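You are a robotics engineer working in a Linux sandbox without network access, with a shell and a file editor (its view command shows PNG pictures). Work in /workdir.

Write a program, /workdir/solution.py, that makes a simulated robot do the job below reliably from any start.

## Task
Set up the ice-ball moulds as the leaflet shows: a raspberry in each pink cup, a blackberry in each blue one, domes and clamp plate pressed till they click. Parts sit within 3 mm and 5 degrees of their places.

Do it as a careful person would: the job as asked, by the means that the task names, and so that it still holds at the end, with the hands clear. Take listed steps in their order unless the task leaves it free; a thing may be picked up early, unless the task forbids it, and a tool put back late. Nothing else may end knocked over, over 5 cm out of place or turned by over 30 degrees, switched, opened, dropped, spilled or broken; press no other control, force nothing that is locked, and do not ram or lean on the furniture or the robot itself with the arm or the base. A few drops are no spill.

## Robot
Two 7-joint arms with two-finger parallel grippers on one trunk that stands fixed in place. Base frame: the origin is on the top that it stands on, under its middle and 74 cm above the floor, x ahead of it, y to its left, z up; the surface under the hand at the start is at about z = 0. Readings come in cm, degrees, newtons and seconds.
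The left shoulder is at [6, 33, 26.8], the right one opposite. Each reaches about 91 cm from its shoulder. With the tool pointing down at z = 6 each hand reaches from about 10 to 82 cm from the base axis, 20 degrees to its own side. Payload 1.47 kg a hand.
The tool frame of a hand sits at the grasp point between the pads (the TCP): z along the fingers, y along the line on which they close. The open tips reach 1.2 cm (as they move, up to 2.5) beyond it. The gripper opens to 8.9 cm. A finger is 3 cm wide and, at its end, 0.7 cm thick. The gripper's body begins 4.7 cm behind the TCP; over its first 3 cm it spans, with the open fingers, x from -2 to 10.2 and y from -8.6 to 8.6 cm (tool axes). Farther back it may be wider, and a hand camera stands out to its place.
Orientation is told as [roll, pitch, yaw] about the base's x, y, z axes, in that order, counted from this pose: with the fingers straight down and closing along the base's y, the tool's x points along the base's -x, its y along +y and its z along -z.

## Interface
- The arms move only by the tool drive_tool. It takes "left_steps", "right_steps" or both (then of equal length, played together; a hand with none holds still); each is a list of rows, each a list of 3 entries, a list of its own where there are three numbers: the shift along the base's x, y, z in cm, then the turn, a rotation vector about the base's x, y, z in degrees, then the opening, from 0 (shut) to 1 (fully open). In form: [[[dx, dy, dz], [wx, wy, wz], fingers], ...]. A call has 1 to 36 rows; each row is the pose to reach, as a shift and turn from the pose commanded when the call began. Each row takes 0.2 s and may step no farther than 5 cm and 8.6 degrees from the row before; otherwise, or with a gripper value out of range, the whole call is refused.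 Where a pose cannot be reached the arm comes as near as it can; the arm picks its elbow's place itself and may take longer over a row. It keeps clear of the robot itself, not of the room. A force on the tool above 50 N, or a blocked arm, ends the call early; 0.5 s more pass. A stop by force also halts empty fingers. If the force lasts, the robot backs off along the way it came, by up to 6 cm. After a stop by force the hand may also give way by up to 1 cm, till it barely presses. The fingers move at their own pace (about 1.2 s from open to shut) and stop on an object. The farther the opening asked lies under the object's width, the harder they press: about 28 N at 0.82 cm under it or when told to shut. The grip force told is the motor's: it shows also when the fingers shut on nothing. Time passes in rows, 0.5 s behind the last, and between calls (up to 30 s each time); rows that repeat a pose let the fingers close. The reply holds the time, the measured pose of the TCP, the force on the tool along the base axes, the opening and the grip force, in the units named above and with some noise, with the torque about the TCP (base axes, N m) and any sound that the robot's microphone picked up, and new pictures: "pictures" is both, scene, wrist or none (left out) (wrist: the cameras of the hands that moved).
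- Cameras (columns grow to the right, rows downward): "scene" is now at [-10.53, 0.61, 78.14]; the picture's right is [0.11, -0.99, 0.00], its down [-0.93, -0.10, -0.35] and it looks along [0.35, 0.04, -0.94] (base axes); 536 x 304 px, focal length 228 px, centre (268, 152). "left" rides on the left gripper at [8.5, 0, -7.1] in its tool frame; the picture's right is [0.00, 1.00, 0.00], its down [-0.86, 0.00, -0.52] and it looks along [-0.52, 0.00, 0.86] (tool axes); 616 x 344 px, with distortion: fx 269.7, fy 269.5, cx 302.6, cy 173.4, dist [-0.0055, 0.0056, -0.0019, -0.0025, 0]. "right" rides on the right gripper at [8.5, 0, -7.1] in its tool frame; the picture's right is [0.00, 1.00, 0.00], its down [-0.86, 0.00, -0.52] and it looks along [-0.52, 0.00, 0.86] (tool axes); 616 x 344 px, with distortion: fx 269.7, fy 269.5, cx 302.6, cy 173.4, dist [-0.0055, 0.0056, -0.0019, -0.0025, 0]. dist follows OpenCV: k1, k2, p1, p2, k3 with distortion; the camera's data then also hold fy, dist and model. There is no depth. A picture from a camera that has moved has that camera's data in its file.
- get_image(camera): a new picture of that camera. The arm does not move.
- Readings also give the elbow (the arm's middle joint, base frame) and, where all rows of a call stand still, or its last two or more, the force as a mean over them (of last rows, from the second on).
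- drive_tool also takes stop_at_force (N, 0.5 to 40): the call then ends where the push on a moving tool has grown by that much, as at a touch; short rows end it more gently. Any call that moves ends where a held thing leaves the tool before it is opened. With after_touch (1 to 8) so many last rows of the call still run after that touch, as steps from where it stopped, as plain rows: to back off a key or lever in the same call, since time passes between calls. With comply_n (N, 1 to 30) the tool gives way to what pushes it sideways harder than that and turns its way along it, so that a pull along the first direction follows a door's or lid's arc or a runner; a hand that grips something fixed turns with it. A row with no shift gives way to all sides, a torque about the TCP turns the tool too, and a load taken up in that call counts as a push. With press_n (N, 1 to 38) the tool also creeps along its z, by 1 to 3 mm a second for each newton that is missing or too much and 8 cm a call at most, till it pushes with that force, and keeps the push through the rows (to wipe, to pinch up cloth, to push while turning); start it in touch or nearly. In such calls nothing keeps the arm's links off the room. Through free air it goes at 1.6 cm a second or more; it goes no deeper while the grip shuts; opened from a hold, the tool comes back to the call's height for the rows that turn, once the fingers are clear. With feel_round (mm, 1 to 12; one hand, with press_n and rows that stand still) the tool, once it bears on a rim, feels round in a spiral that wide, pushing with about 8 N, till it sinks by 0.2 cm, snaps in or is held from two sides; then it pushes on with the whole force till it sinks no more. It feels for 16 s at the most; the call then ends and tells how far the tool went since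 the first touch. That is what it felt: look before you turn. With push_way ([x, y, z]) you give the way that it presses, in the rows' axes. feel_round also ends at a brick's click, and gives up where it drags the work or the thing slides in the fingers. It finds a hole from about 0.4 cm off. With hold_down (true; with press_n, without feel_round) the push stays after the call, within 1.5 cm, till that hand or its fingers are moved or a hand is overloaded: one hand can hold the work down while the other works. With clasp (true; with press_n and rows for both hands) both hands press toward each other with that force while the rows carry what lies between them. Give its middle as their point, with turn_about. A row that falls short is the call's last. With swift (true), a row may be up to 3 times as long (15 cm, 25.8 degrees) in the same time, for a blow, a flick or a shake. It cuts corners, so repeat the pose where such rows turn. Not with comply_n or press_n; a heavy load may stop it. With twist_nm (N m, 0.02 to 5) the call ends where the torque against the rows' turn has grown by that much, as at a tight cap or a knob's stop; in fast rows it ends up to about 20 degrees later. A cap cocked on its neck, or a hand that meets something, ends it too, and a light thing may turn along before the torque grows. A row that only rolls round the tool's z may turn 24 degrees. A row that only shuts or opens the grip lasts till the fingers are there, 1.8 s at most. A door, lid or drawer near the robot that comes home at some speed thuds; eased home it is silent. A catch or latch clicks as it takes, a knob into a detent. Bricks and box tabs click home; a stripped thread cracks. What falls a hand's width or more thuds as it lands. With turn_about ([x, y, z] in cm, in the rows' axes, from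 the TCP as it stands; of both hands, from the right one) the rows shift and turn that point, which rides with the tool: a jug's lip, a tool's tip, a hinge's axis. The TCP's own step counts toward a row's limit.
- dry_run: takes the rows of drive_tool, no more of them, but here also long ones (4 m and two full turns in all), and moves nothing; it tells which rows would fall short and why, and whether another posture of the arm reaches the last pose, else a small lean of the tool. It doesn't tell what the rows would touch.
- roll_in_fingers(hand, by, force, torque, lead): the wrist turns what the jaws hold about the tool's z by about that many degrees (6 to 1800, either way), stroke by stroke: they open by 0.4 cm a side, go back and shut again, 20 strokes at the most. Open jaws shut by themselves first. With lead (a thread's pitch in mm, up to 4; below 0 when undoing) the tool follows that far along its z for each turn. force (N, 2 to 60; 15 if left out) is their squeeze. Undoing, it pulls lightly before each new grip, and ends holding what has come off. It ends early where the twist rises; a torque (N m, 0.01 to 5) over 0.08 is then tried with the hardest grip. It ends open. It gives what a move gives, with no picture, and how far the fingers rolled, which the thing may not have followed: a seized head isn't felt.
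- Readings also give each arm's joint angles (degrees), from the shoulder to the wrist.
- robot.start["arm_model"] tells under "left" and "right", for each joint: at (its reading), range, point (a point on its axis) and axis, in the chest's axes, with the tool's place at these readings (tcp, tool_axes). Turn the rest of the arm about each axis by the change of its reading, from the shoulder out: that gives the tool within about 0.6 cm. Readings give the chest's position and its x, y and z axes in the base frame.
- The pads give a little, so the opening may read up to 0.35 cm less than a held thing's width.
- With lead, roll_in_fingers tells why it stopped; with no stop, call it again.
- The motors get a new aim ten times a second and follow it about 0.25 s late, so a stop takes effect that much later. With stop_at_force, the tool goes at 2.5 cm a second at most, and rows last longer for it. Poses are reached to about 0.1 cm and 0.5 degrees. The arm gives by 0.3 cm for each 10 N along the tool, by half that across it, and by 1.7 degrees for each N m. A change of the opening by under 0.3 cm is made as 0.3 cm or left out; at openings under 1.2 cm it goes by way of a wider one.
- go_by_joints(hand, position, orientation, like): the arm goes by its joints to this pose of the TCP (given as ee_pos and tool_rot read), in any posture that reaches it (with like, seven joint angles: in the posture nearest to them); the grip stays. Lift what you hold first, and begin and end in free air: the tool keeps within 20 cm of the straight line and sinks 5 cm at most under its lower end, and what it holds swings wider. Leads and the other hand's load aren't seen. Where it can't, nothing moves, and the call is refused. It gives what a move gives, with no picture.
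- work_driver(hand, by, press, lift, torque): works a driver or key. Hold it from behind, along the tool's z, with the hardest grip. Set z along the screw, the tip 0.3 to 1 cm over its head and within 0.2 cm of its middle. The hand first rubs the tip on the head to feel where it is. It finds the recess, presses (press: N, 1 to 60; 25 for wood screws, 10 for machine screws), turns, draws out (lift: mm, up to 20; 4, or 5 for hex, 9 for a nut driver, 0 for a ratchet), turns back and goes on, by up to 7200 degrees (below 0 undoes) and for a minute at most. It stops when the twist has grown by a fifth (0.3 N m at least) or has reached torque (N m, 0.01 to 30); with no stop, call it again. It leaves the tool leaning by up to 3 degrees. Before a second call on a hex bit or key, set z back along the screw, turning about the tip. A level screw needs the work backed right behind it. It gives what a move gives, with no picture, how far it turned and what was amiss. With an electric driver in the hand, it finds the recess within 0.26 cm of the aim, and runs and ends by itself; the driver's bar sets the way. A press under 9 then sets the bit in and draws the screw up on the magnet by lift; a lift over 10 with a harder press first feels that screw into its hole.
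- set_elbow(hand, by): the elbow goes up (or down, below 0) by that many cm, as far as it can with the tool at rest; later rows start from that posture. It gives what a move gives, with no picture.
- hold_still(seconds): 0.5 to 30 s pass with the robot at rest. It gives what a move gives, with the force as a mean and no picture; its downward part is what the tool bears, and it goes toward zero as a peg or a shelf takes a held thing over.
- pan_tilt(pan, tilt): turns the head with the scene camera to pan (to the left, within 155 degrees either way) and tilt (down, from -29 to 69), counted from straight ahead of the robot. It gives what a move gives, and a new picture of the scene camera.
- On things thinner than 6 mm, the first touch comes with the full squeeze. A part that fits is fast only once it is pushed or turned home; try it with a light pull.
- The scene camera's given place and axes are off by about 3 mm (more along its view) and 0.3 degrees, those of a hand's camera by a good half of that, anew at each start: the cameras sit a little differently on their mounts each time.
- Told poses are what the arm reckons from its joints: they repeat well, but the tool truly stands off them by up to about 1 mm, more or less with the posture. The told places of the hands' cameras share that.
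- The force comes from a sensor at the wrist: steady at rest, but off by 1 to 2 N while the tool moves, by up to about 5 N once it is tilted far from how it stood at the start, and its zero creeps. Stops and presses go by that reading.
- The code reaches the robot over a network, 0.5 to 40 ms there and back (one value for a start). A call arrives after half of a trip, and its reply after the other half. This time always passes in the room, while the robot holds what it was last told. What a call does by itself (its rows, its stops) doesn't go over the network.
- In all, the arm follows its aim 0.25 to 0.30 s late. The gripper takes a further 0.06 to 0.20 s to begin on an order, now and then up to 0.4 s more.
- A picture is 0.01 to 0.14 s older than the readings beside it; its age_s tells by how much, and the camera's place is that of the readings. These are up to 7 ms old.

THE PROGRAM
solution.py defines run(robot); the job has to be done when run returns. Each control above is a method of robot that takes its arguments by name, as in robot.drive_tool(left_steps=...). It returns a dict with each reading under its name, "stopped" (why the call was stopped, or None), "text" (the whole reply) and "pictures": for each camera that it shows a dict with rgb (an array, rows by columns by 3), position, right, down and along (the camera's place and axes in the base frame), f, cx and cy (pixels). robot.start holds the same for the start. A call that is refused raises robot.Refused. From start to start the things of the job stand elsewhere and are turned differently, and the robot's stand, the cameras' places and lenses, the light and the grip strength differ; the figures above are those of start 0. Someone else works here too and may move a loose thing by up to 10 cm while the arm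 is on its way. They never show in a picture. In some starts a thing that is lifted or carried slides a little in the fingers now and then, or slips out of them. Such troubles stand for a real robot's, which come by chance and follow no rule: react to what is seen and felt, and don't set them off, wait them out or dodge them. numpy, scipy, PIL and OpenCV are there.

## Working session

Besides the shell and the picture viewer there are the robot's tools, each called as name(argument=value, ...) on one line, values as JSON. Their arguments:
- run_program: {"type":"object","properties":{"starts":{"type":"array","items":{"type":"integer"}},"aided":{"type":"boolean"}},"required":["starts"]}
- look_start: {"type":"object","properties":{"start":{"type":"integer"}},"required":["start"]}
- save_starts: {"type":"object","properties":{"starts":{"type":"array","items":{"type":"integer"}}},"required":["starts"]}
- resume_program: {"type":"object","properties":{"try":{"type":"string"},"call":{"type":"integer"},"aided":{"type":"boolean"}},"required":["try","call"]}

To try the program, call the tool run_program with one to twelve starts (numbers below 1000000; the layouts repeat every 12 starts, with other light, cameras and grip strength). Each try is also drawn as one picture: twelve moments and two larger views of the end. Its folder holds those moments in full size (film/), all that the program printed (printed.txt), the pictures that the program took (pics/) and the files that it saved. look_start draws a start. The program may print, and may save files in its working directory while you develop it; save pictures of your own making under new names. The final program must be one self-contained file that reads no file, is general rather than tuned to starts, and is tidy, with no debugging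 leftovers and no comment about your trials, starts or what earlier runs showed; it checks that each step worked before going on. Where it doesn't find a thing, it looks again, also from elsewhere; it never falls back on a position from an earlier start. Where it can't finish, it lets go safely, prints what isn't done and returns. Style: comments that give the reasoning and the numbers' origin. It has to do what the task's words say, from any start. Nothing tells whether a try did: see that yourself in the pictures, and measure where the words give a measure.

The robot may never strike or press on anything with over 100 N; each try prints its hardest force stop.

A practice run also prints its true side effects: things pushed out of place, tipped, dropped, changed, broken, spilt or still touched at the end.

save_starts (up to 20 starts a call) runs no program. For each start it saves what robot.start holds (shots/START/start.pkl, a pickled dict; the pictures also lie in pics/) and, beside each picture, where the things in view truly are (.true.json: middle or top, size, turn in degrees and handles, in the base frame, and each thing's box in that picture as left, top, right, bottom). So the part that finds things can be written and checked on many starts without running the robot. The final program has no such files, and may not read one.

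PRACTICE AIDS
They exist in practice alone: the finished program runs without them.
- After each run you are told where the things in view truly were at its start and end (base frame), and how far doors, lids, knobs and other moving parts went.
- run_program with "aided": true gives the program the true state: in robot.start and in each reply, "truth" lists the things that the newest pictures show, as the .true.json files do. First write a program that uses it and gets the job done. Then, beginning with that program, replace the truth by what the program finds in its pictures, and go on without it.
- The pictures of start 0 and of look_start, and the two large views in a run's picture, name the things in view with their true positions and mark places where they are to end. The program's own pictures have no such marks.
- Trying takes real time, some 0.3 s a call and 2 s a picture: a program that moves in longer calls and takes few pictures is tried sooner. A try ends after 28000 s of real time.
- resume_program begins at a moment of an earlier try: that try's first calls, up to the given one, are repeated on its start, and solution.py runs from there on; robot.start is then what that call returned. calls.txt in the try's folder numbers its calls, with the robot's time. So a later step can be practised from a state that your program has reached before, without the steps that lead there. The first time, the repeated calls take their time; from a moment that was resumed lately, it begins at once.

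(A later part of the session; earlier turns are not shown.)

```bash
cd /workdir; ls runs | tail -20; ls dev; cat dev/q9.py
```

```text
054_start116
054_start117
054_start118
054_start119
054_start96
055_start120
055_start121
055_start122
055_start123
055_start124
055_start125
055_start126
055_start127
055_start128
055_start129
055_start130
055_start131
056_start125
056_start126
056_start127
ba.py
build.py
c1.py
chk.py
chk2.py
chk3.py
drop.py
dump.py
e1.py
e2.py
e3.py
e4.py
e5.py
ed.py
ends.py
f1.py
f2.py
f3.py
f4.py
f5.py
fake.py
final_050.py
final_055.py
g1.py
h1.py
h2.py
i1.py
i2.py
i3.py
inh.py
k1.py
k2.py
kin0.py
l1.py
logs.py
m1.py
m2.py
m3.py
m4.py
m5.py
m6.py
m7.py
mont.py
p1.py
p2.py
probe.py
q1.py
q10.py
q11.py
q12.py
q2.py
q3.py
q4.py
q5.py
q6.py
q7.py
q8.py
q9.py
r1.py
r2.py
replay.py
res.py
s1.py
s10.py
s11.py
s12.py
s13.py
s14.py
s2.py
s3.py
s4.py
s5.py
s6.py
s7.py
s8.py
s9.py
sol_035_tail.py
src_037
src_044
src_050
src_054
t1.py
t2.py
t3.py
t4.py
t5.py
t6.py
t7.py
tail.py
tilts.py
v1.py
vis0.py
w1.py
w2.py
w3.py
w4.py
w5.py
w6.py
x_berry.py
x_head.py
x_joint.py
xlib.py
import sys,io,contextlib
with contextlib.redirect_stdout(io.StringIO()): exec(open('dev/q2.py').read())
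for t in sorted({r[0] for r in rows}):
    R=[r for r in rows if r[0]==t and 3.5<r[5]<7 and np.hypot(*r[4])<1]
    if not R: continue
    D=np.array([r[4] for r in R]); T=np.array([r[10]>5 for r in R]); E=np.array([r[8] for r in R])
    print('tilt',t,'n',len(R),'before mean',D.mean(0).round(2),'sd',D.std(0).round(2),'z',np.mean([r[5] for r in R]).round(2),'| toppled',T.sum(),[(tuple(map(float,r[4])),tuple(map(float,r[8])),r[10]) for r in R if r[10]>5])
    print('    upright: after mean',E[~T].mean(0).round(2),'sd',E[~T].std(0).round(2),'max',np.hypot(*E[~T].T).max().round(2) if (~T).any() else '', ' |before| hist',np.histogram(np.hypot(*D[~T].T),[0,.05,.12,.17,.25,1])[0],' toppled',np.histogram(np.hypot(*D[T].T),[0,.05,.12,.17,.25,1])[0])
```

```bash
cd /workdir && sed -n 1180,1640p solution.py
```

```text
    def obstacles(self, but=None):
        return [drum + (0, 0, min(thing.doubt, 1.5), 0, 0) for thing in self.stack() + self.loose
                if thing is not but for drum in thing.drums('drums')]

    def of_kind(self, kind):
        return [thing for thing in self.loose if thing.kind == kind]

    def mistakes(self, thing):
        return sum(length(thing.place - place) < 3 for place in self.mistaken)

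    def missing(self):
        kinds = [thing.kind for thing in self.stack() + self.loose]
        return [kind for kind, count in COUNTS.items() if kinds.count(kind) < count]

    def fit_tray(self, view, guess, span, turn):
        """The tray's pose near a guess, by its edges and those of what is in it."""
        known, self.tray = self.tray, guess
        things, domes = self.edged_stack(), [t for t in self.stack() if t.shape is DOME]
        self.tray = known
        tray, share = fit(view, things, drums_of(domes), level_freedoms(span, turn))
        tray.doubt = view.error + 0.4 / view.scale(tray.place)
        return tray, share

    def track_tray(self, view):
        """Follows the tray; returns whether this picture showed it."""
        if self.tray:
            tray, share = self.fit_tray(view, self.tray, 0.7 + self.tray.doubt, 3)
            if share > TRAY_SURE:
                # A poorer look counts only if it tells that the tray has moved.
                if (tray.doubt < self.tray.doubt + 0.01 or view.scale(tray.place) > 11
                        or length(tray.place - self.tray.place) > 0.3 + 2 * tray.doubt):
                    self.tray = tray
                return True
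        # It has been moved, or is not in the picture.  Square as it is, it is taken to have turned
        # least; at first, to face as the leaflet does.
        facing = self.tray.yaw if self.tray else heading(self.room.leaflet[1][:, 0])
        guesses = candidates(view, self.room, 'tray')
        fits = [self.fit_tray(view, guess.moved(guess.place, rz(
            facing + wrapped(guess.yaw - facing, 90))), 2.0, 9) for guess in guesses[:2]]
        tray, share = max(fits, key=lambda result: result[1], default=(None, 0))
        if share > TRAY_SURE + 0.15:
            self.tray = tray
            return True
        if self.tray:
            wood, shown = view.share('wood', self.tray.place + circle(5, 1.5))
            if (wood * shown).mean() > 0.4:
                self.tray.doubt = LOST
        return False

    def shows_seated(self, view, part):
        """Whether the picture shows the part's colour where the part is to end."""
        height, radius = part.shape.patch
        patch = self.seated(part).place + np.vstack([circle(radius * share, height, 16)
                                                     for share in (0.75, 1)])
        colour, shown = view.share(COLOURS[part.kind], patch)
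        return shown.mean() > 0.3 and colour[shown].mean() > 0.3

    def forget_gone(self, view):
        """Drops the loose things that a picture shows to be gone."""
        def gone(thing):
            there = match(view, thing, 0)
            others = drums_of(other for other in self.loose if other is not thing)
            return (there and there.score < 0.15 and there.doubt < max(0.6, thing.doubt)
                    and not behind(thing.middle[None], view.eye, others)[0])

        self.loose = [thing for thing in self.loose if not gone(thing)]

    def admit(self, new):
        """Takes a sighting into the map, unless what is known in its place outranks it."""
        rivals = [old for old in self.loose if length((old.place - new.place)[:2])
                  < max(old.shape.spot[1] + new.shape.spot[1], 2.2)
                  and not any(one.perched and not one.shape.slab and other.shape.slab
                              for one, other in ((old, new), (new, old)))]
        if not any(outranks(old, new) for old in rivals):
            self.loose = [old for old in self.loose if old not in rivals] + [new]

    def perched(self, view, kind):
        """Sightings of a fallen part on top of the tray, of what is in it, or of the plate."""
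        if SHAPES[kind] is PLATE:   # it may have found the post; if not, it lies on the spouts
            on_post = match(view, self.seated(Thing(kind, PLATE_SEAT * UP, perched=True)), 0)
            if on_post and on_post.score > 0.6:
                return [on_post]
        found = []
        for base in self.stack()[:1] + self.of_kind('clamp plate'):
            half, _, top = base.shape.slab
            top = DOME_SEAT + DOME.drums[-1][4] if SHAPES[kind] is PLATE else top
            wells = base.place + np.c_[WELLS, np.full(4, WELL_FLOOR)] @ base.axes.T
            # Shadows on the tray look like blackberries, with scores of up to 0.6.
            least = 0.62 if kind == 'blackberry' else 0.42
            for new in candidates(view, self.room, kind, top, least):
                if (np.abs((new.place - base.place) @ base.axes)[:2].max() < half
                        and new.score > least + 0.1 * self.mistakes(new)):
                    well = wells[length(wells - new.place).argmin()]
                    sunk = base is self.tray and length(well - new.place) < 1.7
                    found.append(replace(new, place=well if sunk else new.place, perched=True))
        return found

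    def notice(self, view):
        """Corrects the loose things by a picture."""
        sure = [thing.kind for thing in self.laid + self.loose
                if thing.score > 0.42 and not thing.perched]
        lost = [kind for kind in self.fumbled if sure.count(kind) < COUNTS[kind]]
        if 'clamp plate' not in lost:
            view.hide(hulls_of(self.stack()[1:]), wholly=True)
        fallen = [new for kind in lost for new in self.perched(view, kind)]
        view.hide(hulls_of(self.stack() + fallen), wholly=True)
        self.forget_gone(view)
        for new in fallen:
            self.admit(new)
        # Big things come first: each hides its patch of the picture from the search for the next.
        for kind in ('clamp plate', 'pink cup', 'blue cup', 'raspberry', 'blackberry', 'dome'):
            if sum(part.kind == kind for part in self.laid) < COUNTS[kind]:
                # Fallen over, a part fills only a third of its upright silhouette.
                least = 0.3 if kind in lost and SHAPES[kind] in ON_SIDE else 0.42
                for new in candidates(view, self.room, kind, 0, least):
                    view.hide(new.hulls(), wholly=True)
                    self.admit(new)


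# ---------------------------------------------------------------------------------------------
# Getting about and looking round.

CRUISE = 8.0     # on long moves, hand and load stay above the tallest thing, a dome in its cup
RISE = 9.3       # how high a part is lifted, and from where it is looked at: CRUISE and margins
TOUCH = 4.0      # the force that ends an approach: above the sensor's 2 N of error while moving
GENTLE = 0.15    # step in a row before a sure touch: the arm stops 0.25 s late, at 33 N for each cm


def load_balls(held):
    points = np.vstack(held.hulls())
    points = points[::len(points) // 24]
    return np.c_[points, np.full(len(points), 0.2)]


class Scout:
    """Moves the arms through free air and keeps the map up to date."""

    def __init__(self, robot):
        self.robot, self.body, self.map = robot, Body(robot), Map()
        self.feet = [drum for arm in self.body.arms.values() for drum in arm.foot]
        self.random = np.random.default_rng(0)
        self.parked = {hand: False for hand in HANDS}
        self.refused = {hand: [] for hand in HANDS}
        self.first_views = []
        self.hand = None   # the hand at work
        self.held = None   # what it holds, with its pose in the tool's frame

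    def holds(self, hand):
        return hand == self.hand and self.held is not None

    def space(self, hand, width, drums=None, load=(), floor=CRUISE, shunned=(), alone=False):
        """The hand's free room; `alone` supposes that the other arm has been parked."""
        body, other = self.body, HANDS[hand == 'left']
        posture = self.park_posture(other) if alone else body.joints(other)
        drums = (self.map.obstacles() if drums is None else drums) + self.feet
        return Space(body.arms[hand], body.arms[other].balls(posture, body.width(other)),
                     self.map.room, drums, width, load, floor, shunned)

    def go(self, hand, goal, **more):
        """Takes the arm and its load to a posture, round all that is known to be in the way."""
        body, path = self.body, None
        self.parked[hand] = False
        load = load_balls(self.held) if self.holds(hand) else ()
        for _ in range(60):
            if travel(body.joints(hand), goal) < 1:
                return
            path = path or Route(self.space(hand, body.width(hand), load=load, **more),
                                 body.joints(hand), goal, self.random,
                                 self.refused[hand]).postures()
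            if not path:
                break
            aim = body.swing(hand, path[0])
            if aim is None:
                self.refused[hand].append((body.joints(hand), path[0]))
            elif travel(aim, goal) < 1:
                return
            # The arm may end in a somewhat different posture; the rest is then planned anew.
            if aim is None or travel(body.joints(hand), aim) > 6:
                path = None
            elif aim is path[0]:
                path.pop(0)
        raise Blocked(f'no free way was found for the {hand} arm')

    def park_posture(self, hand):
        """Hand high and turned away from the other arm, as far as the wall allows."""
        if self.parked[hand]:
            return self.body.joints(hand)
        arm = self.body.arms[hand]
        outward = np.arange(-20, 131, 5.0)
        postures = np.tile([0, -22, 0, 112, 0, 90, 0.0], (len(outward), 1))
        postures[:, 0] = outward * np.sign(arm.shoulder[1]) * arm.sign[0]
        balls = [arm.balls(posture, FULL_WIDTH) for posture in postures]
        gaps = np.array([(self.map.room.gaps(b[:, :3]) - b[:, 3]).min() for b in balls])
        return postures[(np.abs(outward - 65) + 300 * ramp(gaps, 7, 0)).argmin()]

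    def park(self, hand):
        if not self.parked[hand]:
            self.go(hand, self.park_posture(hand), floor=CRUISE + 4)
            self.parked[hand] = True

    def take(self, hand):
        """Makes room for this hand."""
        self.park(HANDS[hand == 'left'])

    def picture(self, hand):
        """A picture from the hand at rest; the extra row lets the arm settle first."""
        self.body.drive(hand, pictures='wrist')
        return self.body.view(hand, self.map.room)

    def head_picture(self, pan, tilt):
        self.body.note(self.robot.pan_tilt(pan=pan, tilt=tilt))
        return self.body.view('scene', self.map.room)

    def look(self, view):
        """Takes a picture into the map; returns whether it showed the tray."""
        if self.held:
            view.hide(from_frame(self.held, *self.body.pose(self.hand)).hulls(), wholly=True)
        tray_seen = self.map.track_tray(view)
        self.map.notice(view)
        return tray_seen

    def find_room(self):
        """Finds leaflet and table before any long move, turning the head until both are seen."""
        body, room = self.body, self.map.room
        views = [body.view(camera, room) for camera in ('scene',) + HANDS]
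        # Straight up is free: the hands start before the leaflet, which leans away from them.
        for hand in HANDS:
            place = body.pose(hand)[0]
            if place[2] < room.HEIGHT + 7:
                body.drive(hand, np.r_[place[:2], room.HEIGHT + 7])
        for pan, tilt in ((0, 62), (30, 55), (-30, 55), (0, 45), (60, 55), (-60, 55)):
            views.append(self.head_picture(pan, tilt))
            if room.find_leaflet(views):
                for view in views:
                    view.hide([room.leaflet_hull()])
                    view.tell_colours(room.ground)
                if room.find_table(views):
                    self.first_views = views
                    return
        raise Trouble('the leaflet and the table were not found')

    def lookouts(self, hand, cells):
        """Postures from which the hand's camera looks down on the table, and what each sees."""
        arm, room = self.body.arms[hand], self.map.room
        places = np.repeat(room.grid(12, 29).reshape(-1, 3), 4, 0)
        yaws = heading(places - arm.shoulder) + np.resize([180, 90, -90, 180], len(places))
        # At a tilt of 31 degrees the camera looks straight down; at 0, back towards the arm.
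        tilts = np.resize([31, 31, 31, 0], len(yaws))
        postures, index = arm.postures(places, tool_axes(yaws, tilts))
        good = (arm.strain(postures) < 1.2) & (
            self.space(hand, FULL_WIDTH, alone=True).slack(postures) > 2)
        postures = postures[good][np.unique(index[good], return_index=True)[1]]
        screens = MAST + [(*other.shoulder[:2], 7, 0, 35) for other in self.body.arms.values()] + [
            (*(room.leaflet[0] + room.leaflet[1] @ (x, 12, 0))[:2], 8, 0, 24) for x in (-14, 0, 14)]
        sights = []
        for place, axes in zip(*arm.tool(postures)):
            # The camera's place and axes on the tool; fingers fill the lowest third of its picture.
            eye = place + axes @ (8.5, 0, -7.1)
            right, down, along = np.array([(0, 1, 0), (-0.86, 0, -0.52), (-0.52, 0, 0.86)]) @ (
                (cells - eye) @ axes).T
            sights.append((np.abs(right) < along) & (down > -0.52 * along) & (down < 0.15 * along)
                          & (length(cells - eye) < 62) & ~behind(cells, eye, screens))
        return [(hand, posture, sight) for posture, sight in zip(postures, sights)]

    def survey(self, enough, looks=14, about=()):
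        """Looks over the table, each time from where most is new, until `enough` says so.

        If places are given, only what lies `about` them counts.
        """
        room = self.map.room
        cells = room.grid(3, 1.5).reshape(-1, 3)
        beyond_leaflet = ((cells - room.leaflet[0]) @ room.leaflet[1])[:, :2]
        # What no camera has seen counts most; the head's camera misses berries and domes at times.
        worth = np.where((np.abs(beyond_leaflet[:, 0]) < 24) & (beyond_leaflet[:, 1] > -2), 0, 1.0)
        worth *= room.on_table(cells) * (1.2 - ramp(length(cells), 30, 100))
        if about:
            worth *= ramp(length(cells[:, None] - about).min(-1), 9, 4)

        def take_in(view, left):
            seen = np.all([view.shows(cells + step) for step in circle(3, 0, 4)], 0)
            worth[seen & (length(cells - view.eye) < (65 if left < 0.2 else 120))] *= left
            self.look(view)

        take_in(self.head_picture(0, 66), 0.3)
        lookouts = [lookout for hand in HANDS for lookout in self.lookouts(hand, cells)]
        for _ in range(looks):
            if not lookouts or enough():
                break
            gains = [worth[sight].sum() / (1 + travel(self.body.joints(hand), posture) / 400)
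                     for hand, posture, sight in lookouts]
            hand, posture, sight = lookouts.pop(np.argmax(gains))
            try:
                self.take(hand)
                if not self.holds(hand):
                    self.body.drive(hand, width=FULL_WIDTH)
                self.go(hand, posture, floor=CRUISE + 4)
            except Blocked:
                continue
            worth[sight] *= 0.7
            take_in(self.picture(hand), 0.1)

    def find_all(self):
        room = self.map.room
        self.find_room()
        for view in self.first_views:
            self.look(view)
        for hand in sorted(HANDS, key=lambda hand: abs(self.body.pose(hand)[0][1]), reverse=True):
            self.park(hand)
        # With the arms out of the way, more of the table's edges and of the leaflet shows.
        views = [self.head_picture(pan, 58) for pan in (25, -25)]
        room.find_table(self.first_views + views)
        for view in views:
            self.look(view)
        self.survey(lambda: not self.map.missing())

    def look_closer(self, places):
        """Forgets what showed only faintly, and looks at these places from close by."""
        self.map.loose = [thing for thing in self.map.loose if thing.score > 0.6]
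        self.survey(lambda: False, 2, places)

    def find(self, kind):
        """Searches the table until the tray and all parts of a kind are known; one has to be."""
        def tray_known():
            return self.map.tray and self.map.tray.doubt < LOST

        def all_known():
            return tray_known() and kind not in self.map.missing()

        if not all_known():
            self.survey(all_known)
        if not (tray_known() and (kind == 'tray' or self.map.of_kind(kind))):
            raise NotFound(f'no {kind} is to be seen')


# ---------------------------------------------------------------------------------------------
# The job.

TILTS = (0, 15, -15, 30, 35, 45, 55)   # a leaning hand reaches parts close to the robot itself


def grip_pose(shape, yaw, tilt):
    """The TCP's place from the part's origin, and the tool's axes, for a grip on the part.

    The fingers close on the part's axis.  If they lean, their lower corner comes near that axis;
    for a berry so near that the piece of them that dips into the bowl is centred in it.
    """
    axes, most = tool_axes(yaw, tilt), 1.5 if shape is BERRY else 0.8
    aside = -np.clip(tilt / 27, -most, most)
    height = shape.tips + (1.5 - np.abs(aside)) * np.abs(np.sin(np.radians(tilt)))
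    return (np.multiply.outer(height, UP) - aside[..., None] * axes[..., 0]
            - tip_reach(shape.width) * axes[..., 2]), axes


def station_place(place, axes, height=RISE):
    """The place that lies so much higher than a pose, back along the fingers."""
    return place + height * axes[..., 2] / axes[..., 2:, 2]


def release_place(held, seat):
    """Where a part is let go: in its seat, or a berry as deep in the cup as the fingers go."""
    if seat.shape is not BERRY:
        return seat.place
    leaning = -held.axes[2, 2] < np.cos(np.radians(BERRY.lean - 3))
    tips = ((finger_hulls(BERRY.width)[0] - held.place) @ held.axes[:, 2]).min()
    return np.r_[seat.place[:2], (BOWL_REACH if leaning else LEDGE_REACH) - tips]


def carrying_pose(held, place, axes):
    """The tool's pose that gives a held part this pose."""
    tool = axes @ held.axes.T
    return place - tool @ held.place, tool


def righting(part, grip):
    """The tilt at which the hand would hold a part most nearly upright, and the lean's cosine."""
    tilts = np.arange(-30, 56, 5.0)   # beyond these the camera, or the wrist, meets the table
    top = (-1 if part.stance == INVERTED else 1) * part.axes[:, 2] @ grip.axes
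    cosines = tool_axes(0 * tilts, tilts)[:, 2] @ top
    return tilts[cosines.argmax()], cosines.max()


@dataclass
class Station:
    """A posture in free air, and the pose that is reached from it on a straight line."""
    cost: float
    posture: np.ndarray
    place: np.ndarray
    axes: np.ndarray

    def cost_from(self, posture):
        """The cost with that of carrying a load here, which may slip on a long way."""
        return self.cost + travel(posture, self.posture) / 100


class Job(Scout):

    def __init__(self, robot):
        super().__init__(robot)
        self.source = None    # for a part on its way: where it was gripped, and how it stood
        self.way_out = None   # the place that the hand came down from, while it is down
        self.gape = None      # the opening that frees the fingers down there
        self.trying = None    # the hand and posture of the present attempt
        self.failed = []      # those of the attempts that were blocked

    # ----------------------------------------------------------------------------- planning

    def stations(self, hand, space, places, axes, away):
        """Stations for the poses, each `away` from its pose, the best first."""
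        arm = self.body.arms[hand]
        outer, index = arm.postures(places + away, axes)
        inner, reached = arm.solve(outer, places[index], axes[index])
        good = reached & (travel(outer, inner) < 50)
        outer, inner, index = outer[good], inner[good], index[good]
        slack = space.slack(np.stack([outer, (outer + inner) / 2, inner])).min(0)
        costs = arm.strain(inner) + 4 * ramp(slack, 2, 0) ** 2
        for who, posture in self.failed:
            costs += 4 * (who == hand) * ramp(travel(outer, posture), 45, 15)
        return [Station(costs[k], outer[k], places[index[k]], axes[index[k]])
                for k in np.argsort(costs) if slack[k] > 0]

    def grip_space(self, hand, thing):
        drums = self.map.obstacles(but=thing)
        return self.space(hand, thing.shape.gape, drums, floor=-9, alone=True)

    def grips(self, hand, thing, tilt):
        """Stations from which the hand can come down on a part along its fingers."""
        shape = thing.shape
        if thing.toppled:   # the tips go 1 beyond its axis
            axes = tool_axes(thing.yaw + np.array([0, 180]), np.full(2, tilt))
            offsets = shape.waist * thing.axes[:, 2] + (1 - tip_reach(shape.width)) * axes[..., 2]
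        else:
            yaws = thing.yaw + np.arange(0, 360, 15.0)
            offsets, axes = grip_pose(shape, yaws, 0 * yaws + tilt)
        if shape is BERRY and thing.kind in self.map.fumbled:
            offsets -= 0.3 * UP   # it may lie on its side now, and is safer taken round its middle
        found = self.stations(hand, self.grip_space(hand, thing), thing.place + offsets, axes,
                              station_place(0, axes))
        if tilt:   # the part then leaves on a slant, and must not meet its neighbours
            others, corners = self.map.obstacles(but=thing) + MAST, np.vstack(thing.hulls())
            steps = np.arange(1, RISE)[:, None, None]
            found = [station for station in found
                     if drum_gaps(station_place(corners, station.axes, steps), others).min() > 0.3]
        for station in found:
            station.cost += travel(self.body.joints(hand), station.posture) / 250
            if shape.slab:   # taken square, so that the camera looks over a side
                station.cost += abs(wrapped(heading(station.axes[:, 1]) - thing.yaw, 90)) / 45
        return found

    def settings(self, hand, held, seat, but=None):
        """Stations from which the held part can be lowered onto its seat."""
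        turns = np.arange(0, 360, 90.0 if held.shape.slab else 15.0)
        goal = release_place(held, seat)
        places, axes = carrying_pose(held, goal, seat.axes @ rz(turns))
        # What lies under the seat, and the flat of the tray, cannot meet the fingers.
        drums = [drum for drum in self.map.obstacles(but) if length(drum[:2] - seat.place[:2]) > 2
                 and drum[4] > seat.place[2] + held.shape.tips - 0.3]
        space = self.space(hand, held.shape.width + 1.3, drums, floor=-9, alone=True)
        away = np.tile((RISE - goal[2]) * UP, (len(turns), 1))
        found = self.stations(hand, space, places, axes, away)
        outward = (seat.place - self.map.tray.place)[:2] / length(WELLS[0])
```

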